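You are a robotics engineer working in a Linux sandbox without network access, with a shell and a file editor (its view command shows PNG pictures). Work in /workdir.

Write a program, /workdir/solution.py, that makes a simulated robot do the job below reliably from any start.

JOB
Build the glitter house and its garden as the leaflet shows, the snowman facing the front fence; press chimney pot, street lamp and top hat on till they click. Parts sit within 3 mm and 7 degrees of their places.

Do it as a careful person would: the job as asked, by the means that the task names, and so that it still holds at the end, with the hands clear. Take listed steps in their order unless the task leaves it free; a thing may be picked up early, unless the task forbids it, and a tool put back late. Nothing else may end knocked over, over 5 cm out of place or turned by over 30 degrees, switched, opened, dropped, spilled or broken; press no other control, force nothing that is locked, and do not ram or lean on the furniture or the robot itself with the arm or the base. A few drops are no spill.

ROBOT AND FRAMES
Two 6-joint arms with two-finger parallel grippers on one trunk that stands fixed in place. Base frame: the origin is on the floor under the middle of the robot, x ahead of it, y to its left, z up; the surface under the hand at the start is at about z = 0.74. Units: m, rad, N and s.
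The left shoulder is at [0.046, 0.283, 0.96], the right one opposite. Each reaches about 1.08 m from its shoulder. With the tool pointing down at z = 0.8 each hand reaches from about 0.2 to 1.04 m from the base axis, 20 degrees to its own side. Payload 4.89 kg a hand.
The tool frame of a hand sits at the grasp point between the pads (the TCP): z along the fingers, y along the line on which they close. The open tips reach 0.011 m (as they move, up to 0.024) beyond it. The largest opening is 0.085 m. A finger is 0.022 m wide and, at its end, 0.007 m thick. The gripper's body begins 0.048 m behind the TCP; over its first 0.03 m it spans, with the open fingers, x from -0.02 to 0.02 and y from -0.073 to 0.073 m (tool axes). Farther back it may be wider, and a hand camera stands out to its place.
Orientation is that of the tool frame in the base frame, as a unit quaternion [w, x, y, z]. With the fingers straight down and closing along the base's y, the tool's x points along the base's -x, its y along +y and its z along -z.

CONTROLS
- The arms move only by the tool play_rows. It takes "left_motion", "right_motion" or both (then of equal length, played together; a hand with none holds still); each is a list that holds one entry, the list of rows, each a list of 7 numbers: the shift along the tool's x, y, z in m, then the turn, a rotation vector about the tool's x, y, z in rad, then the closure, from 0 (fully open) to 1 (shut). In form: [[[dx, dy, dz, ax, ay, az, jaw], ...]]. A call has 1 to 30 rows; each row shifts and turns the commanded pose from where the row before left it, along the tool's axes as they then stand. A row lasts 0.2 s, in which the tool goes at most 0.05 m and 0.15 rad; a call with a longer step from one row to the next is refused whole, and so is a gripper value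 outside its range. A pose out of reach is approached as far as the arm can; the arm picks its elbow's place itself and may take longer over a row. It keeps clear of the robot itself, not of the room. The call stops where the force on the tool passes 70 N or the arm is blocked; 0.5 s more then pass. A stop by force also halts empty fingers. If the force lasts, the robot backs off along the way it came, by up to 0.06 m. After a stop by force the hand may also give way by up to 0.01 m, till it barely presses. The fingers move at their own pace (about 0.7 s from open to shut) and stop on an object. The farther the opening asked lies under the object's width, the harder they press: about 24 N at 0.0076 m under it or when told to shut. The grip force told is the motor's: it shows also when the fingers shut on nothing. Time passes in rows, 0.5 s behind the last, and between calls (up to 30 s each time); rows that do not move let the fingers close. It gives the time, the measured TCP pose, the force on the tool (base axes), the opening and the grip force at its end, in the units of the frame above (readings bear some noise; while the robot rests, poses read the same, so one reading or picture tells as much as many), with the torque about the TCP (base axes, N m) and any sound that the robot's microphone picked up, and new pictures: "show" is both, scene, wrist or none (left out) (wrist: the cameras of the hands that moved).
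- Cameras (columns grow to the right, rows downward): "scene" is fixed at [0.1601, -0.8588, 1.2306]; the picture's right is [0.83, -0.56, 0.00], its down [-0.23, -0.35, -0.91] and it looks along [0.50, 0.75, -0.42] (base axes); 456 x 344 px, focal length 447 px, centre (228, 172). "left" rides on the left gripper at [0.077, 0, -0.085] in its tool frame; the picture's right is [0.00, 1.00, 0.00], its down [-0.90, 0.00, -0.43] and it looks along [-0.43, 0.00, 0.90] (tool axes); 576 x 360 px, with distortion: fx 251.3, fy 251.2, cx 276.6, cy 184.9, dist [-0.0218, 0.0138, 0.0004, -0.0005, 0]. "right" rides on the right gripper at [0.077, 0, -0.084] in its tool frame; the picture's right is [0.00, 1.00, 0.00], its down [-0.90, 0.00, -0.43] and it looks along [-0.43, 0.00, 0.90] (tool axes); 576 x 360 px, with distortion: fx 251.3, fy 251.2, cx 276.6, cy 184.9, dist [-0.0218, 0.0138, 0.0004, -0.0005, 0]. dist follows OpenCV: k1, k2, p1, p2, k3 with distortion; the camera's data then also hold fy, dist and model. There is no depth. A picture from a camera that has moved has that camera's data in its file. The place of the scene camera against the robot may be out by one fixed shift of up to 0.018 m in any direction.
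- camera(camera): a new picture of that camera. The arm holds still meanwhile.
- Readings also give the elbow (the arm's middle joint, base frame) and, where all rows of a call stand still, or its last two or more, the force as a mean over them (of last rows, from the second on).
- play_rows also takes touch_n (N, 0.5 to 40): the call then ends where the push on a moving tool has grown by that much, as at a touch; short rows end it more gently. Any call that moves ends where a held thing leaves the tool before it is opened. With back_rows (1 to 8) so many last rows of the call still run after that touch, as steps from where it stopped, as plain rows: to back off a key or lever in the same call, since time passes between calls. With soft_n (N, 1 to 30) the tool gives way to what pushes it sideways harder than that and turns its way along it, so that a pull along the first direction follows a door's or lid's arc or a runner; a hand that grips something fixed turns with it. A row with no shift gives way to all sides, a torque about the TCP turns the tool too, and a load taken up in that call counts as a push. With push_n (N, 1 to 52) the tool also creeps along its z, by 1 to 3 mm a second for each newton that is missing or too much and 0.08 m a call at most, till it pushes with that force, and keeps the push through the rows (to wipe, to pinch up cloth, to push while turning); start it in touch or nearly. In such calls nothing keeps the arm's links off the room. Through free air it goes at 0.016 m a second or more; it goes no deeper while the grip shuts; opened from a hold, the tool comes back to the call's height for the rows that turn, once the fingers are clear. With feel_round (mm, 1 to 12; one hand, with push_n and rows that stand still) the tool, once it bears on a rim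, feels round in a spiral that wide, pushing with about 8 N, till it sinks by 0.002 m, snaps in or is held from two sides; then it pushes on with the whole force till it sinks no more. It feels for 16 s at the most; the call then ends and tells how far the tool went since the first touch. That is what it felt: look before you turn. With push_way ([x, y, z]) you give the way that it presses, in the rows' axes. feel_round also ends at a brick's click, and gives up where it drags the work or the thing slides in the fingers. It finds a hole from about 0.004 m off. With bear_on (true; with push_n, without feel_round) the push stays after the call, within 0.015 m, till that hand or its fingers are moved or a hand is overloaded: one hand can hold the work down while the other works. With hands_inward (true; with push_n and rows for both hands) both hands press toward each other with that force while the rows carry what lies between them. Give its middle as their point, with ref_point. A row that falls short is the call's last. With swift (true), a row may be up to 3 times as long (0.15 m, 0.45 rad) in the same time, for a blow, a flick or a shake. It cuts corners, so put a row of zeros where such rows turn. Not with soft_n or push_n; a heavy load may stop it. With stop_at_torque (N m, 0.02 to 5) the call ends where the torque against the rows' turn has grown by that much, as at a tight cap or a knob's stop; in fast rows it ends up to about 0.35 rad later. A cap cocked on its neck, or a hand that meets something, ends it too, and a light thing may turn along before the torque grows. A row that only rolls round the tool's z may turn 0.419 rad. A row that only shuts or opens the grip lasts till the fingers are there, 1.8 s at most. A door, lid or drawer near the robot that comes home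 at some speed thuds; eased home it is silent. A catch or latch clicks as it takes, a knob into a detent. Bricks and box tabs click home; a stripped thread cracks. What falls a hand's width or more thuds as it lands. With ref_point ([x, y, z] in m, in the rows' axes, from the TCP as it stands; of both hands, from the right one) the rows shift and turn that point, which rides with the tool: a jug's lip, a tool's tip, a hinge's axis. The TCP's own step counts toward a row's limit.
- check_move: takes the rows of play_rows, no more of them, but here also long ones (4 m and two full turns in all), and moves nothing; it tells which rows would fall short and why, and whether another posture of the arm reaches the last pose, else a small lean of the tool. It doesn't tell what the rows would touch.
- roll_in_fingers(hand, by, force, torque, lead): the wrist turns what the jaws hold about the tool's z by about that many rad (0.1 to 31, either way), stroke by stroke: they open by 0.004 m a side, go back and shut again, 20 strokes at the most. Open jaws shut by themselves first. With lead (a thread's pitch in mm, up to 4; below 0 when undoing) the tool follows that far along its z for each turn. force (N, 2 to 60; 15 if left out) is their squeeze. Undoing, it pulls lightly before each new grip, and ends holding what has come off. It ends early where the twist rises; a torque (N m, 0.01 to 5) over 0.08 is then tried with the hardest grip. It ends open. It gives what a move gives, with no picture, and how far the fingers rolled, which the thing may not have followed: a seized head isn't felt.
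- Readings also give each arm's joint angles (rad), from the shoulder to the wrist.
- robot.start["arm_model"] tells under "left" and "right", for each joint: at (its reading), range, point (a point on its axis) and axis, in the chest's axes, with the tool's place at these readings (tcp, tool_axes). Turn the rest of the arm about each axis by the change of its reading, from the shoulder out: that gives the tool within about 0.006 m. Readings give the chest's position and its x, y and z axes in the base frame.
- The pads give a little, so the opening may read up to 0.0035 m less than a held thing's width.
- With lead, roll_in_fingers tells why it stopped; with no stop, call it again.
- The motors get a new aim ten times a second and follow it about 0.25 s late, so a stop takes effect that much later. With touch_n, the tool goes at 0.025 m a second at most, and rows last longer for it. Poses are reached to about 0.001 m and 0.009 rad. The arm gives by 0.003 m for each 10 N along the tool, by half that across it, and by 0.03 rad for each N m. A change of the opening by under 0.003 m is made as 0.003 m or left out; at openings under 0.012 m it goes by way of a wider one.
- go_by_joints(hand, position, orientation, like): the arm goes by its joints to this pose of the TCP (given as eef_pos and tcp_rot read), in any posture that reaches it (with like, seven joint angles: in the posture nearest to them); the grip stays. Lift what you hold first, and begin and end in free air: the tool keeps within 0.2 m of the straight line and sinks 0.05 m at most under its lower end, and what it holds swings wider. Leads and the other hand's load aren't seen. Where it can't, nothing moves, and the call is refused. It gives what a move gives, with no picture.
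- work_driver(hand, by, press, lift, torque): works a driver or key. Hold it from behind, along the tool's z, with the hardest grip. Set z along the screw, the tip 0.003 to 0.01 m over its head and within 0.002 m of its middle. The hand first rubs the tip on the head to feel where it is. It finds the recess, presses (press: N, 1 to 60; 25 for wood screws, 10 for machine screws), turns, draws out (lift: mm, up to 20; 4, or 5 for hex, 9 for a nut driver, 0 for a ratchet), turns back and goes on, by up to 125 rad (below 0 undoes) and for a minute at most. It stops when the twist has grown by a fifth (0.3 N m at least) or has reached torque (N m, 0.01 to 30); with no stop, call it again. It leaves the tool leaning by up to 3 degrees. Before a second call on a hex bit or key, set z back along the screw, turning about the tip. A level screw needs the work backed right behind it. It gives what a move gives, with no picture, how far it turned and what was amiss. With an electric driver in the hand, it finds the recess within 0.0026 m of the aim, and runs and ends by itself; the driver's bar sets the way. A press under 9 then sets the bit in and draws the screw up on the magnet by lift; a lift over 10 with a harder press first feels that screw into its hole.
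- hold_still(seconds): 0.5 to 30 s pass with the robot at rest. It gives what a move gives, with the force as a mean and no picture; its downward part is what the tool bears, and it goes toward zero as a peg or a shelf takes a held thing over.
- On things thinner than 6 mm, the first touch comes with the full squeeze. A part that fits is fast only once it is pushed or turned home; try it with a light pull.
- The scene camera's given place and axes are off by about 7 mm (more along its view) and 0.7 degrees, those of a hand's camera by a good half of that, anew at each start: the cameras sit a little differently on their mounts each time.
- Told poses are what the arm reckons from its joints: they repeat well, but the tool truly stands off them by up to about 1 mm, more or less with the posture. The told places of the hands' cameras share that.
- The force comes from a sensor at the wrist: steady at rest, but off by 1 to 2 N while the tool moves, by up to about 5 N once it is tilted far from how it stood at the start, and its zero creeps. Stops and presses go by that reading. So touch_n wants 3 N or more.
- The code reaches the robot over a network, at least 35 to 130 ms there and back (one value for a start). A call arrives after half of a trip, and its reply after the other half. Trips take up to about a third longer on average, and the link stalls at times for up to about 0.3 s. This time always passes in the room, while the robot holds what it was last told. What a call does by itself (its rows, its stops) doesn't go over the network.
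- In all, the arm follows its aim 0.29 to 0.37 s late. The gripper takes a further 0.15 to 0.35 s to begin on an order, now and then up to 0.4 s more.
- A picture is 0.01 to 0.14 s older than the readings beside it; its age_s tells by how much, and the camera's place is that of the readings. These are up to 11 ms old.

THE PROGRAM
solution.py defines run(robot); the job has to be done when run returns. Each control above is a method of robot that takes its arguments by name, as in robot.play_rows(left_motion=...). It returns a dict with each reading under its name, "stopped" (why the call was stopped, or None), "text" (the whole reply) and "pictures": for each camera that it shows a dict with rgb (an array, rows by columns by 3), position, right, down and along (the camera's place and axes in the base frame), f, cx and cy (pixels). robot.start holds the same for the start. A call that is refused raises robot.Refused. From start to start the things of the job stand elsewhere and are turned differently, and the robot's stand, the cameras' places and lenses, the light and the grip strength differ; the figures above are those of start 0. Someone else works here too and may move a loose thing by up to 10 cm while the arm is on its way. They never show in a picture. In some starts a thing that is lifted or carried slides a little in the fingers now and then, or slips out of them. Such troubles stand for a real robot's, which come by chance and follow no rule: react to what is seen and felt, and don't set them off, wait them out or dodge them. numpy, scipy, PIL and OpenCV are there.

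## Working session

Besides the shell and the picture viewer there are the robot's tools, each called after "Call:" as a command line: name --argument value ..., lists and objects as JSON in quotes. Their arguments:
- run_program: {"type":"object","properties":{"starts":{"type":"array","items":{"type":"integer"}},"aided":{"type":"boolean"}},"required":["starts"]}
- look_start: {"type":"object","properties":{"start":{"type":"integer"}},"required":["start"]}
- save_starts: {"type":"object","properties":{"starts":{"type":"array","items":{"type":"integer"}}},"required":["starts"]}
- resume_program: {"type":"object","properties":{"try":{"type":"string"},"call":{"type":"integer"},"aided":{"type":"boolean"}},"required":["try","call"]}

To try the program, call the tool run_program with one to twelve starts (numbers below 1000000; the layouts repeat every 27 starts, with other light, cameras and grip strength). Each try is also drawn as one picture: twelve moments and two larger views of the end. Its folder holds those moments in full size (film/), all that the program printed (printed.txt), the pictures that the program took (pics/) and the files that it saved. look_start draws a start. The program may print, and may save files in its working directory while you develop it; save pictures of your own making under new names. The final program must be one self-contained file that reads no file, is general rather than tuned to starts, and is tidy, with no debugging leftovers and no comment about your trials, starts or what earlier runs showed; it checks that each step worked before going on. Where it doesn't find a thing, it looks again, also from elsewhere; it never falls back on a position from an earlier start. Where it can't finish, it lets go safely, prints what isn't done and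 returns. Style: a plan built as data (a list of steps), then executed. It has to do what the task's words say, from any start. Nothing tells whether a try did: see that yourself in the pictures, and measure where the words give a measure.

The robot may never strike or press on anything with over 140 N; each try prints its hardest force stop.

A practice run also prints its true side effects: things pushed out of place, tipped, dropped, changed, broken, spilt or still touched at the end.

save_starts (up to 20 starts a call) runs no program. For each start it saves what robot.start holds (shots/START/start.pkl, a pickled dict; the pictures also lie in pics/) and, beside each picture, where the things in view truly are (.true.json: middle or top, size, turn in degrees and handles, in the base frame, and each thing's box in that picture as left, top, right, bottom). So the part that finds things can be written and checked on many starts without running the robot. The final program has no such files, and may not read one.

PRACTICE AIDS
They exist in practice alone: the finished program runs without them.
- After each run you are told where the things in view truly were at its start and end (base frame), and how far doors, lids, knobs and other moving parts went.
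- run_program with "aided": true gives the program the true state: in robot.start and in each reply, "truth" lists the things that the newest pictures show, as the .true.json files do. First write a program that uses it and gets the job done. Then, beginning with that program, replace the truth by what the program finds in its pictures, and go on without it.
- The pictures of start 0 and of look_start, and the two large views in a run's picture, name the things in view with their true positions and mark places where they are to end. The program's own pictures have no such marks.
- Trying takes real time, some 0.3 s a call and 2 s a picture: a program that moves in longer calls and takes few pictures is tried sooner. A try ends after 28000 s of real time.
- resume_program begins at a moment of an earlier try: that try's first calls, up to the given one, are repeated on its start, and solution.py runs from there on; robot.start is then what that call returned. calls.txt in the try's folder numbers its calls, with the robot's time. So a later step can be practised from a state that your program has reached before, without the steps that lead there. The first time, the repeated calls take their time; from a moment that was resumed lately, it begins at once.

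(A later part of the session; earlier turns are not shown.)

```bash
cd /workdir; cat src/38_find.py src/40_relief.py src/50_hand.py
```

```text
# ---------------------------------------------------------------------------- finding the parts

Found = namedtuple("Found", "score frame")
NOTHING = Found(0.0, None)
FREE_FIT = np.r_[np.full(3, 6 * MM), np.full(3, 15 * DEG)]
LEVEL_FIT = np.array([4 * MM, 4 * MM, 0.05 * MM, 0.05 * DEG, 0.05 * DEG, 10 * DEG])
SLOT_FIT = np.r_[MM, MM, 0.05 * MM, np.full(3, 0.05 * DEG)]
HELD_FIT = np.array([1.5 * MM, 0.3 * MM, 3 * MM, 0.3 * DEG, 2 * DEG, 0.3 * DEG])
LEVELS = np.array([TABLE, BOARD, -9, RACK, 0]) * MM


def best_of(found):
    return max(found, key=lambda one: one.score, default=NOTHING)


def colour_spots(sights, kind, xs, ys, count):
    """Places in a stretch of the kit frame at which the pictures agree on the part's key colour."""
    key, radius = KINDS[kind].key, KINDS[kind].radius * MM
    cell = max(3 * MM, radius / 3)
    heights = np.arange(TABLE * MM + radius / 2, 0.055, 2 * cell)
    places = np.stack([flat_grid(pose(), np.arange(*xs, cell), np.arange(*ys, cell), z)
                       for z in heights])
    flat = places.reshape(-1, places.shape[2], 3)
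    votes, seen = np.zeros((2, *flat.shape[:2]))
    for sight in sights:
        view = sight.view
        blur = 0.5 * radius * view.focal[0] / np.linalg.norm(flat.mean((0, 1)) - sight.eye[:3, 3])
        pixels = view.project(flat, sight.eye)
        free = sight.free(pixels, sight.distance(flat) + 4 * MM)
        patches = coloured(view, key) * cv2.erode(sight.unclaimed, np.ones((3, 3), np.uint8))
        near, wide = (cv2.GaussianBlur(patches, (0, 0), b) for b in (blur, 3 * blur))
        free &= view.sample(sight.unclaimed, pixels) > 0.5
        votes += free * view.sample(np.sqrt(np.maximum(near - wide, 0)), pixels)
        seen += free
    votes = (votes / np.maximum(seen + 0.5, 2.5)).reshape(places.shape[:3])
    spots, least = [], max(0.08, 0.45 * votes.max())
    while len(spots) < count and votes.max() > least:
        spots.append(places[np.unravel_index(votes.argmax(), votes.shape)])
        votes[np.linalg.norm(places[..., :2] - spots[-1][:2], axis=-1) < 8 * MM + 1.5 * radius] = 0
    return spots


def resting_poses(kind, spot):
    """The ways in which the part may rest with its key colour over the spot."""
    key, _, tilts, turns = KINDS[kind]
    centre = UP * np.mean([p.corners[:, 2].mean() for p in SHAPES[kind] if p.colour == key])
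    on_plate = FLOORS[-1].distance(np.array([[spot[0], spot[1], -MM]]))[0] < 0
    for tilt in tilts:
        ways = 18 if tilt % 180 else 18 // turns if turns else 1
        for yaw in np.arange(ways) * 20 * DEG:
            axes = yawed(yaw) @ pitched(tilt * DEG)
            frame = pose(spot - axes @ centre, axes)
            yield raised(frame, (0 if on_plate else BOARD * MM) - lowest(kind, frame))


def judged(sights, kind, frame, found_share):
    score, share = likeness(sights, kind, frame)
    return Found(float(score[0] * min(1, share[0] / 0.4) * (0.4 + 0.6 * found_share)), frame)


def settled(sights, kind, frame):
    """Fits the part freely and then, where that explains the pictures as well, as resting level."""
    wide = (12, 9) if kind == "roof" else ()
    frame, share = refine(sights, kind, frame, FREE_FIT, reaches=(*wide, 6, 4, 3, 2, 2))
    free = judged(sights, kind, frame, share)
    tilt = min(np.array(KINDS[kind].tilts) * DEG, key=lambda t: abs(t - tilt_of(frame)))
    lean = unit(np.cross(UP, frame[:3, 2])) * (tilt - tilt_of(frame))
    axes = turn(lean) @ frame[:3, :3]
    level = pose(middle_of(kind, frame) - axes @ MIDDLES[kind], axes)
    drop = min(LEVELS - lowest(kind, level), key=abs)
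    if abs(drop) > 3 * MM or np.linalg.norm(lean) * MIDDLES[kind][2] > 2.5 * MM:
        return free
    level, level_share = refine(sights, kind, raised(level, drop), LEVEL_FIT, reaches=(3, 2, 2))
    return judged(sights, kind, level, level_share) if level_share > share - 0.08 else free


def faced(sights, snowman):
    """The snowman spun about its own axis till its nose lies where the pictures show it."""
    spun = [snowman @ pose(axes=yawed(angle * DEG)) for angle in range(0, 360, 8)]
    nose = best_of(Found(likeness(sights, "snowman", frame, only="clay")[0][0], frame)
                   for frame in spun)
    return settled(sights, "snowman", nose.frame)


def recognise(sights, kind, spots):
    """The part's best explanations of the pictures near the spots, best first."""
    reach = (7 + 0.6 * KINDS[kind].radius) * MM
    steps = np.linspace(-reach, reach, 15)
    shifts = np.array([(x, y, z * MM) for x in steps for y in steps for z in (-9, 0, 9)])
    rough = {}
    for number, spot in enumerate(spots):
        for frame in resting_poses(kind, spot):
            score, share = likeness(sights, kind, frame, shifts)
            score *= np.minimum(1, share / 0.4)
            group = number, round(tilt_of(frame), 1), round(heading(frame) / 2)
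            if score.max() > rough.get(group, NOTHING).score:
                rough[group] = Found(score.max(), shifted(frame, shifts[score.argmax()]))
    best = sorted(rough.values(), key=lambda found: -found.score)[:5]
    fitted = [settled(sights, kind, one.frame) for one in best if one.score > 0.6 * best[0].score]
    return sorted(fitted, key=lambda found: -found.score)


def in_slot(sights, kind, slot):
    """How well the pictures show the flat part standing in the slot, and where exactly."""
    return judged(sights, kind, *refine(sights, kind, slot, SLOT_FIT, reaches=(3, 2, 2)))


def overlaps(kind, frame, parts):
    inner = middle_of(kind, frame) + 0.6 * (carry(frame, part_skin(kind)) - middle_of(kind, frame))
    inside = [piece.distance(carry(inverse(part.frame), inner)) < 2 * MM
              for part in parts for piece in part.pieces]
    return np.mean(np.any(inside or [[False]], 0)) > 0.3


def seen_in_hand(sight, kind, frame):
    """Where a held part is now, given where it was; it may have slid between the pads."""
    closing, fingerway = sight.view.tool[:3, 1:3].T
    axes = np.stack([unit(np.cross(closing, UP)), closing, unit(UP - closing * closing[2])], 1)
    ways = [-UP, fingerway] if angle_between(-UP, fingerway) > 15 * DEG else [-UP]
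    slides = [0 * UP] + [way * length * MM for way in ways for length in (4, 8, 12)]
    fits = [judged([sight], kind, *refine([sight], kind, shifted(frame, slide), HELD_FIT, axes,
                                          reaches=(4, 3, 2, 2))) for slide in slides]
    best = best_of(fits)
    return best if best.score > 1.15 * fits[0].score else fits[0]


# ---------------------------------------------------------------------------- room to move

MAP_CORNER, MAP_SIZE = np.array([-400, -800]), np.array([800, 1500])
MOST_ROOM = 12


def map_cells(points):
    return np.clip(np.rint(points[..., :2] / MM).astype(int) - MAP_CORNER, 0, MAP_SIZE - 1)


def painted(heights, bodies):
    """A map of heights, one cell to the millimetre, with the bodies added."""
    heights = heights.copy()
    for body, piece in ((body, piece) for body in bodies for piece in body.pieces):
        corners = carry(body.frame, piece.corners)
        (x0, y0), (x1, y1) = map_cells(corners.min(0)), map_cells(corners.max(0)) + 1
        spots = (np.mgrid[x0:x1, y0:y1].reshape(2, -1).T + MAP_CORNER) * MM
        sky = corners.mean(0) + 1000 * UP
        depth = first_hits([piece], body.frame, sky, np.c_[spots, np.zeros(len(spots))] - sky)[1]
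        window = heights[x0:x1, y0:y1]
        window[:] = np.maximum(window, (sky[2] * (1 - depth)).reshape(window.shape))
    return heights


@functools.lru_cache(None)
def bare_heights():
    return painted(np.full(MAP_SIZE, -0.5, np.float32), FIXTURES)


def afloat(kind, frame):
    """The pose, raised where it would have the part slightly sunk into the bench."""
    points = carry(frame, CORNERS[kind])
    sunk = np.max(bare_heights()[tuple(map_cells(points).T)] - points[:, 2])
    return raised(frame, sunk) if 0 < sunk < 3.5 * MM else frame


class Relief:
    """The bench as seen from above, and the same grown by one millimetre after another."""

    def __init__(self, parts):
        self.heights = painted(bare_heights(), parts)
        self.layers = np.empty((MOST_ROOM, *MAP_SIZE), np.float32)
        grown = self.heights + np.float32(MM)
        for i in range(MOST_ROOM):
            kernel = cv2.getStructuringElement(cv2.MORPH_CROSS if i % 2 else cv2.MORPH_RECT, (3, 3))
            grown = self.layers[i] = cv2.dilate(grown, kernel) + np.float32(0.25 * MM)

    def depth(self, points, layer=None):
        """How far the points lie under the relief."""
        x, y = np.moveaxis(map_cells(points), -1, 0)
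        return (self.heights if layer is None else self.layers[layer])[x, y] - points[..., 2]

    def room(self, points):
        """How many whole millimetres each set of points stays clear, on any vertical way."""
        room = np.full(points.shape[:-1], MOST_ROOM)
        near = self.depth(points, -1) > 0
        x, y = map_cells(points[near]).T
        room[near] = np.sum(self.layers[:, x, y] < points[near][:, 2], 0)
        return room.min(-1)

    def lift(self, tools, skin):
        """By how much the tool poses have to rise for the skin to pass over everything."""
        return max(0.0, self.depth(carry_all(tools, skin), -1).max() + 10 * MM)

    def free_spots(self, count):
        """Places on the board, at the side of the loose parts, that are far from anything."""
        bare = abs(self.heights - BOARD * MM) < MM
        bare[:, map_cells(np.zeros(3))[1]:] = False
        edge, tall = (cv2.distanceTransform(mask.astype(np.uint8), cv2.DIST_L2, 5)
                      for mask in (bare, self.heights < 3 * MM))
        openness = np.minimum(edge, 30) + np.minimum(tall, 80) * (edge > 18)
        for _ in range(count):
            x, y = np.unravel_index(openness.argmax(), openness.shape)
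            if edge[x, y] > 18:
                yield np.array([*(MAP_CORNER + (x, y)), BOARD]) * MM
            cv2.circle(openness, (int(y), int(x)), 45, 0, -1)


# ---------------------------------------------------------------------------- the arms

LENS = np.array([0.077, 0, -0.085])
LENS_ALONG = unit([-0.43, 0, 0.903])
LENS_DOWN = unit([-0.903, 0, -0.43])


def tool_axes(yaw, tilt=0.0):
    """The tool turned about the vertical, its fingers tilted away from its camera's side."""
    return yawed(yaw) @ pitched(-tilt) @ DOWN


def viewing(target, yaw, tilt, distance, height=-0.25):
    """The tool pose from which the camera sees the target at this height in its picture."""
    axes = tool_axes(yaw, tilt)
    return pose(target - axes @ (LENS + unit(LENS_ALONG + height * LENS_DOWN) * distance), axes)


class Arm:
    """The kinematics of one arm."""

    def __init__(self, start, side, base):
        model = start["arm_model"][side]
        chest = base @ pose(start["chest position"], np.array(start["chest axes"]).T)
        self.used = [i for i, axis in enumerate(model["axis"]) if any(axis)]
        self.home = np.array(model["at"])[self.used]
        self.limits = np.array(model["range"])[self.used]
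        self.points = carry(chest, np.array(model["point"])[self.used])
        self.axes = unit(np.array(model["axis"])[self.used] @ chest[:3, :3].T)
        self.tool = chest @ pose(model["tcp"], np.array(model["tool_axes"]).T)

    def forward(self, joints):
        """The tool's pose, and each joint's place and axis."""
        moved, points, axes = np.eye(4), [], []
        for point, axis, angle in zip(self.points, self.axes, joints - self.home):
            points.append(carry(moved, point))
            axes.append(moved[:3, :3] @ axis)
            spin = turn(axis * angle)
            moved = moved @ pose(point - spin @ point, spin)
        return moved @ self.tool, np.array(points), np.array(axes)

    def bearing(self, place):
        """The direction of the arm's plane when the tool is at this place."""
        reach = place[:2] - self.points[0, :2]
        offset = (self.tool[:3, 3] - self.points[0]) @ self.axes[1]
        sideways = np.clip(offset / np.linalg.norm(reach), -1, 1)
        return math.atan2(reach[1], reach[0]) - math.asin(sideways)

    def angles(self, tool):
        """The tool's lean (two numbers) and its roll, counted as the wrist can reach it."""
        lean = swing(-UP, tool[:3, 2])
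        roll = heading(turn(-lean) @ tool[:3, :3] @ DOWN)
        bearing = self.bearing(tool[:3, 3] - tool[:3, 2] * 0.24)
        return np.array([lean[0], lean[1], bearing + wrapped(roll - bearing)])

    def between(self, a, b, step, turn_step=0.12):
        """Poses after a up to b, along a straight line and without wrapping the wrist."""
        first, change = self.angles(a), self.angles(b) - self.angles(a)
        way = b[:3, 3] - a[:3, 3]
        count = max(1, math.ceil(np.linalg.norm(way) / step),
                    math.ceil((np.linalg.norm(change[:2]) + abs(change[2])) / turn_step))
        poses = []
        for share in np.arange(1, count + 1) / count:
            lean_x, lean_y, roll = first + change * share
            poses.append(pose(a[:3, 3] + way * share, turn([lean_x, lean_y, 0]) @ tool_axes(roll)))
        return poses

    def solve(self, tool):
        """Whether the arm reaches the tool pose with ease."""
        joints = self.home.copy()
        stages = self.between(self.tool, tool, 0.2, 0.6)
        for goal in stages + [tool] * 4:
            now, points, axes = self.forward(joints)
            miss = np.r_[goal[:3, 3] - now[:3, 3], turn_vector(goal[:3, :3] @ now[:3, :3].T)]
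            rates = np.c_[np.cross(axes, now[:3, 3] - points), axes].T
            change = np.linalg.solve(rates.T @ rates + 1e-4 * np.eye(6), rates.T @ miss)
            joints += change / max(1.0, abs(change).max())
        inside = np.all((joints > self.limits[:, 0] + 0.12) & (joints < self.limits[:, 1] - 0.12))
        return bool(inside and abs(miss).max() < 2 * MM and abs(math.sin(joints[4])) > 0.35)


class Hand:
    """Moves one hand and keeps its latest readings."""

    def __init__(self, robot, side):
        self.robot, self.side, self.camera = robot, side, Camera()
        self.sign = 1 if side == "left" else -1
        self.base = pose()
        self.arm = Arm(robot.start, side, self.base)
        self.jaw, self.holding, self.clicked = 0.0, False, False
        self.reach, self.barred = {}, []
        self.read(robot.start)
        self.aim = self.now

    def work_in(self, frame):
        """From now on all poses are given in this frame."""
        self.base, self.aim, self.now = (inverse(frame) @ p for p in (self.base, self.aim, self.now))
        self.arm, self.reach = Arm(self.robot.start, self.side, self.base), {}

    def parking(self):
        return self.base @ pose([0.38, 0.55 * self.sign, 1.1], DOWN)

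    def read(self, reply):
        w, x, y, z = reply[self.side + "_tcp_rot"]
        axes = Rotation.from_quat([x, y, z, w]).as_matrix()
        self.now = self.base @ pose(reply[self.side + "_eef_pos"], axes)
        self.gap = reply[self.side + "_finger_gap"]
        self.force = np.array(reply[self.side + "_ft_force"])
        self.clicked |= any(sound in str(reply.get("heard")) for sound in ("snap", "click"))

    def view(self):
        picture = self.robot.camera(camera=self.side)["pictures"][self.side]
        return View(picture, self.camera, self.base, self.now, self.gap)

    def motion(self, poses):
        """The rows that take the commanded pose through the poses."""
        steps = [inverse(a) @ b for a, b in zip([self.aim, *poses], poses)]
        rows = [[float(v) for v in (*s[:3, 3], *turn_vector(s[:3, :3]), self.jaw)] for s in steps]
        return {self.side + "_motion": [rows]}

    def strain(self, tool):
        """A small cost for a wrist that is rolled far round."""
        return 0.04 * (1 + unit(tool[:2, 1]) @ [0, -1])

    def reaches(self, tool):
        key = (*np.rint(tool[:3, 3] / 0.04), *np.rint(tool[:3, :3] * 30).ravel())
        if key not in self.reach:
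            self.reach[key] = self.arm.solve(tool)
        near = (apart(tool, barred) for barred in self.barred)
        return self.reach[key] and not any(way < 0.05 and angle < 0.35 for way, angle in near)

    def confirms(self, tool):
        """Asks the robot whether the arm keeps clear of its body there, with some room to spare."""
        spare = shifted(tool, 15 * MM * unit((self.base - tool)[:3, 3]))
        poses = [*self.arm.between(self.aim, raised(spare, 0.08), 0.25, 0.6), spare]
        if "fall short" in self.robot.check_move(**self.motion(poses))["text"]:
            self.barred.append(tool)
            return False
        return True

    def play(self, poses, **options):
        """Takes the commanded pose through the poses, a row each. Returns why it stopped."""
        for first in range(0, len(poses), 30):
            batch = poses[first:first + 30]
            reply = self.robot.play_rows(**self.motion(batch), **options)
            self.read(reply)
            self.track_aim(batch, reply["stopped"], options)
            if self.holding and (reply["stopped"] or not self.pinches()):
                self.check_hold()
            if reply["stopped"]:
                return reply["stopped"]
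        return None

    def pinches(self):
        """Whether something keeps the fingers from closing as far as they were told."""
        return self.gap > (1 - self.jaw) * FULL_GAP + 1.4 * MM

    def check_hold(self):
        self.read(self.robot.play_rows(**self.motion([self.aim] * 2)))
        if not self.pinches():
            self.holding = False
            raise Trouble(f"the part left the {self.side} hand")

    def track_aim(self, batch, stopped, options):
        """Keeps the idea of the commanded pose in step with where the tool turns out to be."""
        way = -UP if "push_n" in options else unit(batch[-1][:3, 3] - self.aim[:3, 3])
        self.aim = batch[-1]
        if stopped or "push_n" in options:
            self.aim = shifted(self.aim, way * ((self.now - self.aim)[:3, 3] @ way))
        miss = (self.now - self.aim)[:3, 3]
        twist = turn_vector(self.now[:3, :3] @ self.aim[:3, :3].T)
        reset = "soft_n" in options or "measured" in (stopped or "")
        if reset or np.linalg.norm(miss) > 2.5 * MM or np.linalg.norm(twist) > 1.5 * DEG:
            self.aim = self.now
        elif way.any() and not options:
            self.aim = pose(self.aim[:3, 3] + 0.25 * miss, turn(0.15 * twist) @ self.aim[:3, :3])

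    def move(self, goal, step=0.04):
        """Goes to the goal in a straight line through free air."""
        for _ in range(3):
            stopped = self.play(self.arm.between(self.aim, goal, step))
            if stopped:
                raise Trouble(f"the {self.side} hand was stopped: {stopped}")
            if abs(self.now - goal)[:3, 3].max() < 2 * MM and abs(self.now - goal).max() < 0.03:
                return
        self.barred.append(goal)
        raise Trouble(f"the {self.side} hand cannot reach its goal")

    def feel_to(self, goal, step=2 * MM, **options):
        """Goes toward the goal till it touches something. Returns whether it did."""
        return bool(self.play(self.arm.between(self.aim, goal, step), touch_n=4, **options))

    def lift_off(self):
        """Lifts the held part clear, giving way where it sticks in a slot."""
        top = self.now[2, 3] + 12 * MM
        for give in ({}, {"soft_n": 1.5}, {"soft_n": 1.5}):
            if give:
                self.play([self.aim] * 6, **give)
            if not self.feel_to(raised(self.aim, top - self.aim[2, 3]), **give):
                return
        raise Trouble("it is stuck")

    def push(self, force, **options):
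        """Presses straight down for a moment."""
        way = [float(v) for v in -UP @ self.aim[:3, :3]]
        self.play([self.aim] * 5, push_n=force, push_way=way, **options)

    def open_to(self, gap):
        self.holding = False
        self.jaw = float(np.clip(1 - gap / FULL_GAP, 0, 1))
        self.play([self.aim])

    def travel(self, goal, relief, load=np.zeros((0, 3)), opening=None):
        """Goes to the goal: straight up as far as needed, across, and straight down."""
        gaps = {whole_mm(self.gap), whole_mm(self.gap if opening is None else opening)}
        sagging = load - 10 * MM * UP @ goal[:3, :3]
        skin = np.vstack([load, sagging, *map(hand_skin, gaps)])
        ends = [raised(p, relief.lift([p], skin)) for p in (self.aim, goal)]
        extra = relief.lift(self.arm.between(*ends, 0.012), skin)
        first, last = (raised(p, extra) for p in ends)
        pace = 0.03 if self.holding else 0.04
        if first[2, 3] > self.aim[2, 3] + 2 * MM:
            self.move(first, step=0.012)
        if opening is not None:
            self.open_to(opening)
        if last[2, 3] > goal[2, 3] + 2 * MM:
            self.move(last, pace)
            self.move(goal, step=0.012)
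        else:
            self.move(goal, pace)
```

```bash
cd /workdir; cat src/60_plan.py src/65_steps.py
```

```text
# ---------------------------------------------------------------------------- planning the moves

Berth = namedtuple("Berth", "cost tool opening")
Move = namedtuple("Move", "cost width held take leave")
NO_BERTH = Berth(math.inf, None, None)
NO_MOVE = Move(math.inf, None, None, None, None)


@functools.lru_cache(None)
def grips(kind):
    """The ways to hold a part: their costs, widths (mm) and tool poses in the part's frame."""
    found = []
    for rank, (width, ways, half, bottom, top) in enumerate(HOLDS[kind]):
        patch = lattice((-half, bottom), (half, top), 1).reshape(-1, 2)
        step, most = (2, 130) if half < 5 else (5, 50)
        stances = [pose(axes=yawed(way * DEG)) for way in ways]
        if ways is ENDS:
            most, stances = 0, [pose(MIDDLES[kind], turn([way * DEG, 0, 0])) for way in ways]
        for pitch in range(-most, most + 1, 10):
            axes = tool_axes(0, pitch * DEG)
            across, along = (patch @ axes[::2, ::2]).T
            sideways = 1.5 * step * np.arange(-12, 13) + across.mean()
            for x, tip in itertools.product(sideways, np.arange(along.max() + 6, along.min(), -step)):
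                touched = (abs(across - x) < PAD_HALF / MM - 2) & (along < tip - 1) & (along > tip - 30)
                if touched.sum() < 4:
                    continue
                spread = math.sqrt(12 * (across[touched].var() + along[touched].var()))
                cost = (0.3 * rank + (6 / spread) ** 2 + ((across[touched].mean() - x) / 20) ** 2
                        + (patch[touched, 0].mean() / 35) ** 2 + (tip - along[touched].max() > 8) * 0.1)
                tool = pose(axes @ [x * MM, 0, tip * MM - tip_reach(width * MM)], axes)
                found += [(cost, width, stance @ tool) for stance in stances]
    return [np.array(column) for column in zip(*found)]


@functools.lru_cache(None)
def grips_cleanly(kind, index):
    """Whether the hand touches the part only where this grip means it to."""
    _, widths, tools = grips(kind)
    skin = carry(tools[index], hand_skin(int(widths[index]) + 4))
    return clearance(skin, [Body(SHAPES[kind], pose())], 2 * MM) > 1.2 * MM


def stance_costs(tools):
    """Prefers an upright hand whose jaws close level."""
    lean = np.arccos(np.clip(-tools[..., 2, 2], -1, 1)) / DEG
    cost = 0.4 * (lean / 60) ** 2 + 3 * tools[..., 2, 1] ** 2
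    return np.where((lean < 68) & (abs(tools[..., 2, 1]) < 0.4), cost, math.inf)


def best_berth(hand, relief, tools, width, margins):
    """Of some tool poses, the one that leaves most room for jaws opened by one of the margins."""
    costs = stance_costs(tools)
    tools, costs, options = tools[np.isfinite(costs)], costs[np.isfinite(costs)], []
    for opening in {min(width + 2 * margin, whole_mm(FULL_GAP)) for margin in margins}:
        skin = hand_skin(opening) + UP * (tip_reach(width * MM) - tip_reach(opening * MM))
        rooms = relief.room(carry_all(tools, skin))
        options += [Berth(cost + 4 / room ** 2 + 0.002 * (opening - width) + hand.strain(tool),
                          tool, opening * MM) for tool, cost, room in zip(tools, costs, rooms) if room]
    options.sort(key=lambda berth: berth.cost)
    return next((berth for berth in options if hand.reaches(berth.tool)), NO_BERTH)


class Stand:
    """A part at one place, with the room that each grip has there."""

    def __init__(self, hand, kind, frame, others, margins):
        self.hand, self.kind, self.margins = hand, kind, margins
        self.relief = Relief([*others, Body(SHAPES[kind], frame)])
        self.tools = equivalents(kind, frame)[None] @ grips(kind)[2][:, None]
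        self.least_costs = stance_costs(self.tools).min(1) + 0.1
        self.berths = {}

    def berth(self, index):
        if index not in self.berths:
            self.berths[index] = best_berth(self.hand, self.relief, self.tools[index],
                                            int(grips(self.kind)[1][index]), self.margins)
        return self.berths[index]


def cheapest_move(source, target, limit, whim):
    """The cheapest grip under the limit that suits both stands; whim stirs the choice a little."""
    costs, widths, tools = grips(source.kind)
    costs = costs + whim * np.random.default_rng().random(len(costs))
    bounds = costs + source.least_costs + target.least_costs
    best = NO_MOVE._replace(cost=limit)
    for index in np.argsort(bounds):
        if bounds[index] >= best.cost:
            break
        if grips_cleanly(source.kind, index):
            cost = costs[index] + source.berth(index).cost
            if cost + target.least_costs[index] < best.cost > cost + target.berth(index).cost:
                best = Move(cost + target.berth(index).cost, widths[index] * MM, inverse(tools[index]),
                            source.berth(index), target.berth(index))
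    return best if best.take else NO_MOVE


def best_move(source, target, limit, whim):
    """The cheapest move under the limit whose ends the robot confirms to be in reach."""
    while True:
        move = cheapest_move(source, target, limit, whim)
        if not move.take or all(source.hand.confirms(end.tool) for end in (move.take, move.leave)):
            return move
        source.berths, target.berths = {}, {}


def viewpoints(hand, kind, frame, others):
    """Two tool poses that show much of the part from well apart."""
    relief, rest = Relief([*others, Body(SHAPES[kind], frame)]), Relief(others)
    middle, points = middle_of(kind, frame), carry(frame, part_skin(kind))
    nearest = 0.125 + 1.6 * np.linalg.norm(points - middle, axis=1).max()
    options = []
    for yaw, tilt in itertools.product(range(-140, 141, 20), (5, 25, 38)):
        for distance in nearest + np.arange(0, 0.2, 0.025):
            tool = viewing(middle, yaw * DEG, tilt * DEG, distance)
            if not relief.lift([tool], hand_skin(whole_mm(hand.gap))):
                way = unit(carry(tool, LENS) - middle)
                lines = points[:, None] + np.outer(np.arange(0.012, 0.14, 0.004), way)
                seen = points[np.all(rest.depth(lines) < 0, 1) & (points[:, 2] > BOARD * MM)]
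                area = len(np.unique(np.rint(np.cross(seen, way) / (6 * MM)), axis=0))
                options.append((area / distance * (1 - hand.strain(tool)), way, tool))
                break
    options = [option for option in options if hand.reaches(option[2])]
    pairs = itertools.combinations(options, 2)
    best = max(pairs, key=lambda p: p[0][0] * p[1][0] * angle_between(p[0][1], p[1][1]) ** 2,
               default=())
    if not best:
        raise Trouble(f"the {hand.side} hand cannot get a view of the {kind}")
    return sorted((tool for _, _, tool in best), key=lambda tool: abs(tool - hand.aim).sum())


# ---------------------------------------------------------------------------- the leaflet's steps

# How a part goes into its place: how deep (mm), the shifts (mm) and turns (degrees) at which to try
# for the way in, whether to feel round for it, whether it clicks, and how far (mm) from its place
# it may then be seen.
Fit = namedtuple("Fit", "depth probes feels clicks slack")
ROUND_ABOUT = sorted(((1.7 * (i + j / 2), 1.47 * j, 0) for i in range(-3, 4) for j in range(-3, 4)),
                     key=lambda p: (round(math.hypot(*p), 1), math.atan2(*p[:2])))
SLOT = Fit(9, ((0, 0, 0), (1.5, 1.5, 0), (-1.5, -1.5, 0)), True, False, 4.5)
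PEG = Fit(8, tuple(ROUND_ABOUT[:19]), False, True, 4.5)
TO_AND_FRO = ((0, 0, 0), *((side * x, 0, spin) for x, spin in (
    (0.9, 0), (1.8, 0), (0.5, 0.9), (0.5, -0.9), (1.4, 0.9), (1.4, -0.9), (2.8, 0)) for side in (1, -1)))
RIDGE = Fit(8, TO_AND_FRO, False, False, 3)
REST = Fit(4, ((0, 0, 0),), False, False, 0)

# The part's foot goes to place (mm) and yaw (degrees) on the plate, or on another part. It comes
# down aside of that (mm) where it has to get past something.
Step = namedtuple("Step", "name kind side fit place yaw on aside", defaults=(0, None, (0, 0)))
PLAN = [
    Step("tea light", "tea light", "right", SLOT, (40, 30, -9)),
    Step("right wall", "side wall", "left", SLOT, (40, -4.5, -9), yaw=90),
    Step("left wall", "side wall", "left", SLOT, (40, 64.5, -9), yaw=90),
    Step("door gable", "door gable", "left", SLOT, (10, 30, -9), aside=(-4, 0)),
    Step("back gable", "back gable", "left", SLOT, (70, 30, -9), aside=(4, 0)),
    Step("roof", "roof", "right", RIDGE, (40, 30, 40.8)),
    Step("chimney pot", "chimney pot", "right", PEG, (0, 0, 70), on="roof"),
    Step("tall tree", "tall tree", "right", SLOT, (64, -50, -9)),
    Step("back tree", "small tree", "right", SLOT, (64, -110, -9)),
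    Step("left tree", "small tree", "right", SLOT, (-4, 96, -9), aside=(-3, 5)),
    Step("street lamp", "street lamp", "right", PEG, (*LAMP_PEG, 0)),
    Step("snowman", "snowman", "right", SLOT, (-4, -76, -9)),
    Step("top hat", "top hat", "right", PEG, (0, 0, 51), on="snowman"),
    Step("gate", "gate", "left", SLOT, (-64, 30, -9)),
    Step("right fence", "fence", "left", SLOT, (-64, -83, -9)),
    Step("middle fence", "fence", "left", SLOT, (-64, -24, -9)),
    Step("left fence", "fence", "left", SLOT, (-64, 84, -9)),
    Step("side fence", "fence", "left", SLOT, (-28, -127, -9), yaw=90),
]
KIND_OF = {step.name: step.kind for step in PLAN}
```

```bash
cd /workdir; cat src/70_build.py
```

```text
# ---------------------------------------------------------------------------- keeping track

# Views as (sideways shift, yaw, tilt), for the right hand; the left takes their mirror images.
CALIBRATION = ((0, -65, -10), (0, 0, -15), (0, 0, 22), (0, 85, 5))
SURVEY = ((0.04, -140, 15), (0.08, -12, 15), (-0.08, 12, 15), (-0.04, 140, 15))
INSPECTION = ((0, -130, 20), (-0.05, -70, 25), (0, 0, 25), (0.05, 70, 25), (0, 130, 20))
ZONES = (-0.28, 0.0, 0.28)
SURE, LIKELY, DOUBTFUL = 0.45, 0.3, 0.15


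class Bench:
    """Knows where the parts are, by looking with whichever hand is at work."""

    def __init__(self, robot):
        self.hands = {side: Hand(robot, side) for side in ("right", "left")}
        self.hand = self.hands["right"]
        self.where, self.done = {}, set()

    def parts(self, without=None):
        return [Body(SHAPES[KIND_OF[name]], frame) for name, frame in self.where.items()
                if name != without]

    def sights(self, views, without=None):
        bodies = FIXTURES + self.parts(without)
        return [Sight(view, bodies) for view in views]

    def use(self, side):
        if side != self.hand.side:
            self.hand.travel(self.hand.parking(), Relief(self.parts()))
            self.hand = self.hands[side]

    def look(self, tools):
        """A picture from each of the tool poses, or from above it where there is no room."""
        hand, relief, views = self.hand, Relief(self.parts()), []
        for tool in tools:
            tool = raised(tool, relief.lift([tool], hand_skin(whole_mm(hand.gap))))
            if hand.reaches(tool):
                hand.travel(tool, relief)
                views.append(hand.view())
        return views

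    def look_over(self, y, views, distance, spin=0):
        mirror = -self.hand.sign
        return self.look([viewing(np.array([-0.01, y + mirror * shift, 0]), mirror * (yaw + spin) * DEG,
                                  tilt * DEG, distance) for shift, yaw, tilt in views])

    def find_plate(self):
        """Parks both hands, finds the plate and has each hand take its bearings from it."""
        for hand in self.hands.values():
            hand.move(raised(hand.aim, max(0, hand.parking()[2, 3] - hand.aim[2, 3])))
            hand.move(hand.parking())
        for x, y in ((0.58, 0), (0.5, -0.2), (0.5, 0.2), (0.66, 0)):
            around = pose([x, y, TABLE_HEIGHT - TABLE * MM])
            self.hand.move(viewing(around[:3, 3], 0, 5 * DEG, 0.42))
            score, kit = match_plate(self.hand.view(), around, 0.36, np.arange(-30, 31, 3) * DEG)
            if score > 0.5:
                break
        else:
            raise Trouble("the base plate is nowhere to be seen")
        for hand in self.hands.values():
            hand.work_in(kit)
        for side in self.hands:
            self.use(side)
            self.take_bearings()
            self.take_stock(ZONES[0 if side == "right" else 2])

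    def take_bearings(self):
        for spin in (0, 20, -20):
            views = self.look_over(0, CALIBRATION, 0.23, spin)
            kit = max((match_plate(view, pose(), 0.2, np.arange(-6, 7, 2) * DEG) for view in views),
                      key=lambda match: match[0])[1]
            kit, share = calibrate(views, kit)
            if share > 0.8:
                self.hand.camera.white = plate_white(views, kit)
                return self.hand.work_in(kit)
            self.hand.camera.error = np.zeros(6)
        raise Trouble(f"the {self.hand.side} camera cannot make out the plate's slots")

    def goal(self, step):
        place = pose(np.array(step.place) * MM, yawed(step.yaw * DEG))
        return pose(carry(self.where[step.on], place[:3, 3])) if step.on else place

    def slots(self, step):
        """The slots in which a flat part may be standing."""
        return RACK_SLOTS + [self.goal(step)] if step.kind in PANELS else []

    def loose_steps(self):
        """This hand's remaining steps, those with the most telling parts first."""
        steps = [step for step in PLAN if step.side == self.hand.side and step.name not in self.done]
        return sorted(steps, key=lambda step: list(KINDS).index(step.kind))

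    def contradicts(self, views, name):
        """Whether the pictures show the part's place without the part."""
        steps = np.linspace(-3, 3, 5) * MM
        shifts = np.array([(x, y, 0) for x in steps for y in steps])
        score, share = likeness(self.sights(views, name), KIND_OF[name], self.where[name], shifts)
        return share.mean() > 0.5 and score.max() < 0.22

    def take_stock(self, near):
        """Checks that the loose parts are still where they were, and searches for any others."""
        known = [step.name for step in self.loose_steps() if step.name in self.where]
        if known:
            middle = np.mean([self.where[name][1, 3] for name in known])
            views = self.look_over(middle, [(0, 0, 10)], 0.36)
            for name in known:
                if self.contradicts(views, name):
                    near = self.where.pop(name)[1, 3]
        zones = sorted(ZONES, key=lambda y: abs(y - near))
        refuted = []
        for y, spin in ((zones[0], 0), (zones[0], 30), (zones[1], 0), (zones[2], 0)):
            lost = [step for step in self.loose_steps() if step.name not in self.where]
            if lost:
                views = self.look_over(y, SURVEY, 0.33 - spin / 1000, spin)
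                scores = [self.search(views, step, y, refuted) for step in lost]
                for step in (step for step, score in zip(lost, scores) if DOUBTFUL < score < SURE):
                    guess = middle_of(step.kind, self.where[step.name])
                    if self.look_closely(step) is None:
                        refuted.append(guess)

    def search(self, views, step, y, refuted):
        """Notes the likeliest place of the part in the pictures, and returns how likely it is."""
        sights, kind = self.sights(views), step.kind

        def plausible(frame):
            return not overlaps(kind, frame, self.parts()) and all(
                np.linalg.norm(middle_of(kind, frame) - place) > 15 * MM for place in refuted)

        def likeliest(found):
            return best_of(one for one in found if one.score > 0 and plausible(one.frame))

        best = likeliest(in_slot(sights, kind, slot) for slot in self.slots(step))
        if best.score < SURE:
            spots = colour_spots(sights, kind, (-0.155, 0.16), (y - 0.28, y + 0.26), 4)
            best = likeliest([best, *recognise(sights, kind, spots)])
        if best.score > DOUBTFUL:
            self.where[step.name] = best.frame
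        return best.score

    def refit(self, sights, step, found):
        """Takes a flat part to stand in a slot where it is near one, and finds the snowman's nose."""
        if step.kind == "snowman":
            return faced(sights, found.frame)
        middle = middle_of(step.kind, found.frame)
        near = [slot for slot in self.slots(step)
                if np.linalg.norm(middle_of(step.kind, slot) - middle) < 12 * MM]
        slotted = best_of(in_slot(sights, step.kind, slot) for slot in near)
        return slotted if slotted.score > 0.75 * found.score else found

    def look_closely(self, step, expected=False):
        """The part's pose from two close views, or None if it is not about where it was.

        Unless it is expected in just that pose, all other ways of lying there are tried as well.
        """
        kind = step.kind
        for _ in range(3):
            guess = self.where[step.name]
            views = self.look(viewpoints(self.hand, kind, guess, self.parts(step.name)))
            sights = self.sights(views, step.name)
            found = settled(sights, kind, guess)
            if found.score < LIKELY or not (expected or kind in PANELS):
                x, y, _ = middle_of(kind, guess)
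                spots = colour_spots(sights, kind, (x - 0.05, x + 0.05), (y - 0.05, y + 0.05), 1)
                found = best_of([found, *recognise(sights, kind, spots)])
            found = self.refit(sights, step, found)
            if found.score < LIKELY:
                break
            self.where[step.name] = afloat(kind, found.frame)
            if np.linalg.norm(middle_of(kind, found.frame) - middle_of(kind, guess)) < 15 * MM:
                return self.where[step.name]
        del self.where[step.name]
        return None


# ---------------------------------------------------------------------------- building

TRIES = 12
MOST_COST = 14
HOVER = 20
PICK_MARGINS, PLACE_MARGINS = (3, 4, 6, 9), (3, 5, 8)

# Somewhere to take a part to, with a guess at what it will cost to go on from there.
Stop = namedtuple("Stop", "cost frame fit aside", defaults=((0, 0),))


class Builder(Bench):
    """Carries out the steps."""

    def __init__(self, robot):
        super().__init__(robot)
        self.clicked = set()

    def seated(self, step, frame):
        goal, turns = self.goal(step), KINDS[step.kind].turns
        miss = np.linalg.norm(middle_of(step.kind, frame) - middle_of(step.kind, goal))
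        twist = wrapped(turns * (heading(frame) - heading(goal))) / max(turns, 1)
        lean, most_twist = (20, 180) if step.fit.clicks else (10, 10 if step.kind in PANELS else 4)
        return miss < step.fit.slack * MM and tilt_of(frame) < lean * DEG and abs(twist) < most_twist * DEG

    def carry_out(self, step):
        """Works at the step till the part is seen in its place."""
        self.use(step.side)
        just_put, detours, troubles = False, 0, 0
        for _ in range(TRIES):
            try:
                if not just_put:
                    self.take_stock(self.hand.now[1, 3])
                if step.name not in self.where or self.look_closely(step, just_put) is None:
                    raise Trouble("it is not where it was last seen")
                if not self.seated(step, self.where[step.name]):
                    just_put = self.advance(step, 1.5 * detours, 0.15 * troubles)
                    detours += not just_put
                elif step.fit.clicks and step.name not in self.clicked:
                    self.press_home(step)
                else:
                    return self.done.add(step.name)
            except Trouble as trouble:
                print(f"{step.name}: {trouble}")
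                self.let_go()
                just_put, troubles = False, troubles + 1
        raise Trouble(f"the {step.name} would not go into its place")

    def advance(self, step, reluctance, whim):
        """Takes the part to its place if it can, and says so. Else it takes it to a stopover,
        or a neighbour out of its way."""
        place = Stop(0, self.goal(step), step.fit, step.aside)
        here = middle_of(step.kind, self.where[step.name])
        reached = self.bring(step, [place, *self.stopovers(step, here, reluctance)], whim)
        if reached:
            return reached is place
        distances = {other: np.linalg.norm(middle_of(other.kind, self.where[other.name]) - here)
                     for other in PLAN if other.name in self.where.keys() - self.done - {step.name}}
        for other in sorted(distances, key=distances.get):
            if distances[other] < 0.11 and self.look_closely(other) is not None:
                if self.bring(other, self.stopovers(other, here, 0), whim):
                    return False
        raise Trouble("there is no room to take it")

    def stopovers(self, step, away_from, reluctance):
        """Free places to put the part down in, with a guess at the cost of going on from there."""
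        kind, others, stops = step.kind, self.parts(step.name), []
        for spot in Relief(others).free_spots(3):
            attitudes = [] if kind in PANELS else [(1.5, np.eye(3))]
            attitudes += [(3.5, yawed(yaw * DEG) @ pitched(KINDS[kind].tilts[1] * DEG))
                          for yaw in range(0, 360, 60)]
            attitudes += [(7, self.where[step.name][:3, :3])] * (kind not in PANELS)
            for cost, axes in attitudes:
                frame = pose(spot - axes @ MIDDLES[kind], axes)
                frame = raised(frame, spot[2] + 2.5 * MM - lowest(kind, frame))
                stops.append(Stop(cost + reluctance, frame, REST))
        if kind in PANELS:
            stops += [Stop(1.5 + reluctance, slot, SLOT) for slot in RACK_SLOTS
                      if clearance(carry(slot, part_skin(kind)), others, 0.01) > 5 * MM]
        return sorted((stop for stop in stops if np.linalg.norm(stop.frame[:3, 3] - away_from) > 0.05),
                      key=lambda stop: stop.cost)

    def bring(self, step, stops, whim):
        """Takes the part to the stop that costs least in all, and returns that stop, if any."""
        hand, kind, others = self.hand, step.kind, self.parts(step.name)
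        source = Stand(hand, kind, self.where[step.name], others, PICK_MARGINS)
        limit, move, chosen = MOST_COST + stops[-1].cost if stops else 0, NO_MOVE, None
        for stop in stops:
            if limit - stop.cost > 1:
                target = Stand(hand, kind, stop.frame, others, PLACE_MARGINS)
                other = best_move(source, target, min(limit - stop.cost, MOST_COST), whim)
                if other.take:
                    limit, move, chosen = other.cost + stop.cost - 0.2, other, stop
        if chosen:
            held = self.pick(step, move, source.relief)
            origin = move.take.tool @ move.held
            del self.where[step.name]
            try:
                self.put(step, held, chosen._replace(frame=move.leave.tool @ move.held), move.leave)
            except Trouble:
                slotted = kind in PANELS and lowest(kind, origin) < -7 * MM and tilt_of(origin) < 0.1
                if hand.holding:
                    self.put(step, held, Stop(0, origin, SLOT if slotted else REST), move.take)
                raise
        return chosen

    def pick(self, step, move, relief):
        """Grips the part. Returns its pose in the tool frame."""
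        hand, take = self.hand, move.take.tool
        top = carry(self.where[step.name], CORNERS[step.kind])[:, 2].max()
        rise = top + 15 * MM - carry(take, hand_skin(whole_mm(move.take.opening)))[:, 2].min()
        hand.travel(raised(take, rise), relief, opening=move.take.opening)
        if self.contradicts([hand.view()], step.name):
            raise Trouble("it has been moved")
        if hand.feel_to(take, 4 * MM) and hand.now[2, 3] > take[2, 3] + 3 * MM:
            raise Trouble("the fingers met something on their way down")
        hand.open_to(move.width - KINDS[step.kind].squeeze * MM)
        miss, width = inverse(hand.now) @ take, hand.gap
        try:
            if not hand.pinches() or abs(width - move.width) > 3 * MM:
                raise Trouble(f"the fingers closed to {whole_mm(width)} mm")
            hand.holding = True
            hand.lift_off()
        except Trouble:
            hand.open_to(move.take.opening)
            raise
        return pose(miss[:3, 3] * [1, 0, 1], turn(turn_vector(miss[:3, :3]) * [0, 1, 0])) @ move.held

    def put(self, step, held, stop, berth):
        """Carries the held part to the stop, fits it there and lets go."""
        hand = self.hand
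        over = shifted(stop.frame, np.array([*stop.aside, stop.fit.depth + HOVER]) * MM)
        hand.travel(over @ inverse(held), Relief(self.parts()), carry(held, part_skin(step.kind)))
        held = self.regauged(step.kind, held)
        hand.clicked = False
        self.enter(held, stop)
        if stop.fit.clicks:
            for force in (8, 13, 18):
                if not hand.clicked:
                    hand.push(force)
            if hand.clicked:
                self.clicked.add(step.name)
        self.where[step.name] = raised(stop.frame, -2.5 * MM * (stop.fit is REST and stop.cost > 0))
        hand.open_to(berth.opening)

    def regauged(self, kind, held):
        """The held part's pose in the tool frame, corrected where the camera shows that it has
        shifted sideways or turned. How far it has slid down is left for the touch to tell."""
        hand = self.hand
        believed = hand.now @ held
        seen = seen_in_hand(self.sights([hand.view()])[0], kind, believed)
        shift = middle_of(kind, seen.frame) - middle_of(kind, believed)
        lean = angle_between(seen.frame[:3, 2], believed[:3, 2])
        if seen.score > SURE and (np.linalg.norm(shift[:2]) > 2.2 * MM or lean > 4 * DEG):
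            return inverse(hand.now) @ raised(seen.frame, -shift[2])
        return held

    def enter(self, held, stop):
        """Lowers the held part till it is in its slot or over its peg.

        It is in when it stands well under the rim. The rim counts as high as the highest touch,
        since a part that has slid down in the fingers meets everything early.
        """
        hand, fit = self.hand, stop.fit

        def tool(probe, above):
            x, y, spin = probe
            frame = shifted(stop.frame, np.array([x, y, above]) * MM)
            return frame @ pose(axes=yawed(spin * DEG)) @ inverse(held)

        def height():
            return ((hand.now - tool((0, 0, 0), 0))[2, 3]) / MM

        rim, start, probes, misses = fit.depth, fit.depth + HOVER, list(fit.probes), {}
        if any(stop.aside):
            if hand.feel_to(tool((*stop.aside, 0), fit.depth + 4)):
                rim = height()
            start = rim + 4
            hand.move(tool((*stop.aside, 0), start), step=3 * MM)
        while probes:
            probe = probes.pop(0)
            hand.move(tool(probe, start), step=3 * MM)
            hand.feel_to(tool(probe, -12))
            rim = max(rim, height())
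            if fit.feels and height() > max(1.5, rim - 7):
                hand.push(8)
            if fit.feels and height() > rim - 4.5:
                hand.push(10, feel_round=3)
            if fit is REST or height() <= rim - 4.5:
                return
            probes[:0] = [earlier for earlier in misses if misses[earlier] <= rim - 4.5]
            misses = {p: at for p, at in {**misses, probe: height()}.items() if at > rim - 4.5}
            start = rim + (4 if rim > fit.depth + 12 else fit.depth + 3)
            hand.move(raised(hand.aim, (start - height()) * MM), step=4 * MM)
        raise Trouble("it found no way in")

    def press_home(self, step):
        """Presses on the part's top with the shut fingers till it clicks."""
        hand, relief = self.hand, Relief(self.parts(step.name))
        top = carry(self.where[step.name], 2 * MIDDLES[step.kind])
        tools = np.array([pose(top, tool_axes(yaw * DEG)) @ pose([0, 3 * MM, -tip_reach(0)])
                          for yaw in range(0, 360, 30)])
        berth = best_berth(hand, relief, tools, 0, (0,))
        if berth.tool is None:
            raise Trouble("there is no room to press it")
        hand.travel(raised(berth.tool, 15 * MM), Relief(self.parts()), opening=0)
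        hand.clicked = False
        hand.feel_to(raised(berth.tool, -6 * MM))
        for force in (15, 25, 35, 45, 52):
            if not hand.clicked:
                hand.push(force)
        if not hand.clicked and hand.now[2, 3] > berth.tool[2, 3] + 3 * MM:
            raise Trouble("it does not go home")
        self.clicked.add(step.name)

    def let_go(self):
        """Sets down whatever the hand still holds, right where it is."""
        hand = self.hand
        with contextlib.suppress(Trouble):
            if hand.holding:
                hand.feel_to(raised(hand.aim, -0.3), 3 * MM)
                hand.open_to(hand.gap + 10 * MM)

    def disturbed(self):
        """The steps whose parts no longer look as if they were in their places."""
        self.use("right")
        views = self.look_over(0, INSPECTION, 0.27)
        for step in PLAN:
            sights, frame = self.sights(views, step.name), self.where[step.name]
            if likeness(sights, step.kind, frame)[1][0] > 0.25:
                found = self.refit(sights, step, settled(sights, step.kind, frame))
                if found.score < DOUBTFUL or (found.score > LIKELY and not self.seated(step, found.frame)):
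                    yield step

    def finish(self):
        """Lets go and takes the hand out of the way."""
        self.let_go()
        self.hand.travel(self.hand.parking(), Relief(self.parts()))


def run(robot):
    builder = Builder(robot)
    try:
        builder.find_plate()
        for step in PLAN:
            builder.carry_out(step)
        for step in list(builder.disturbed()):
            builder.done.remove(step.name)
            builder.carry_out(step)
    except (Trouble, robot.Refused) as trouble:
        print(f"Stopped: {trouble}")
    with contextlib.suppress(Trouble, robot.Refused):
        builder.finish()
    missing = [step.name for step in PLAN if step.name not in builder.done]
    print("Not done: " + ", ".join(missing) if missing else "The house and its garden are built.")
```

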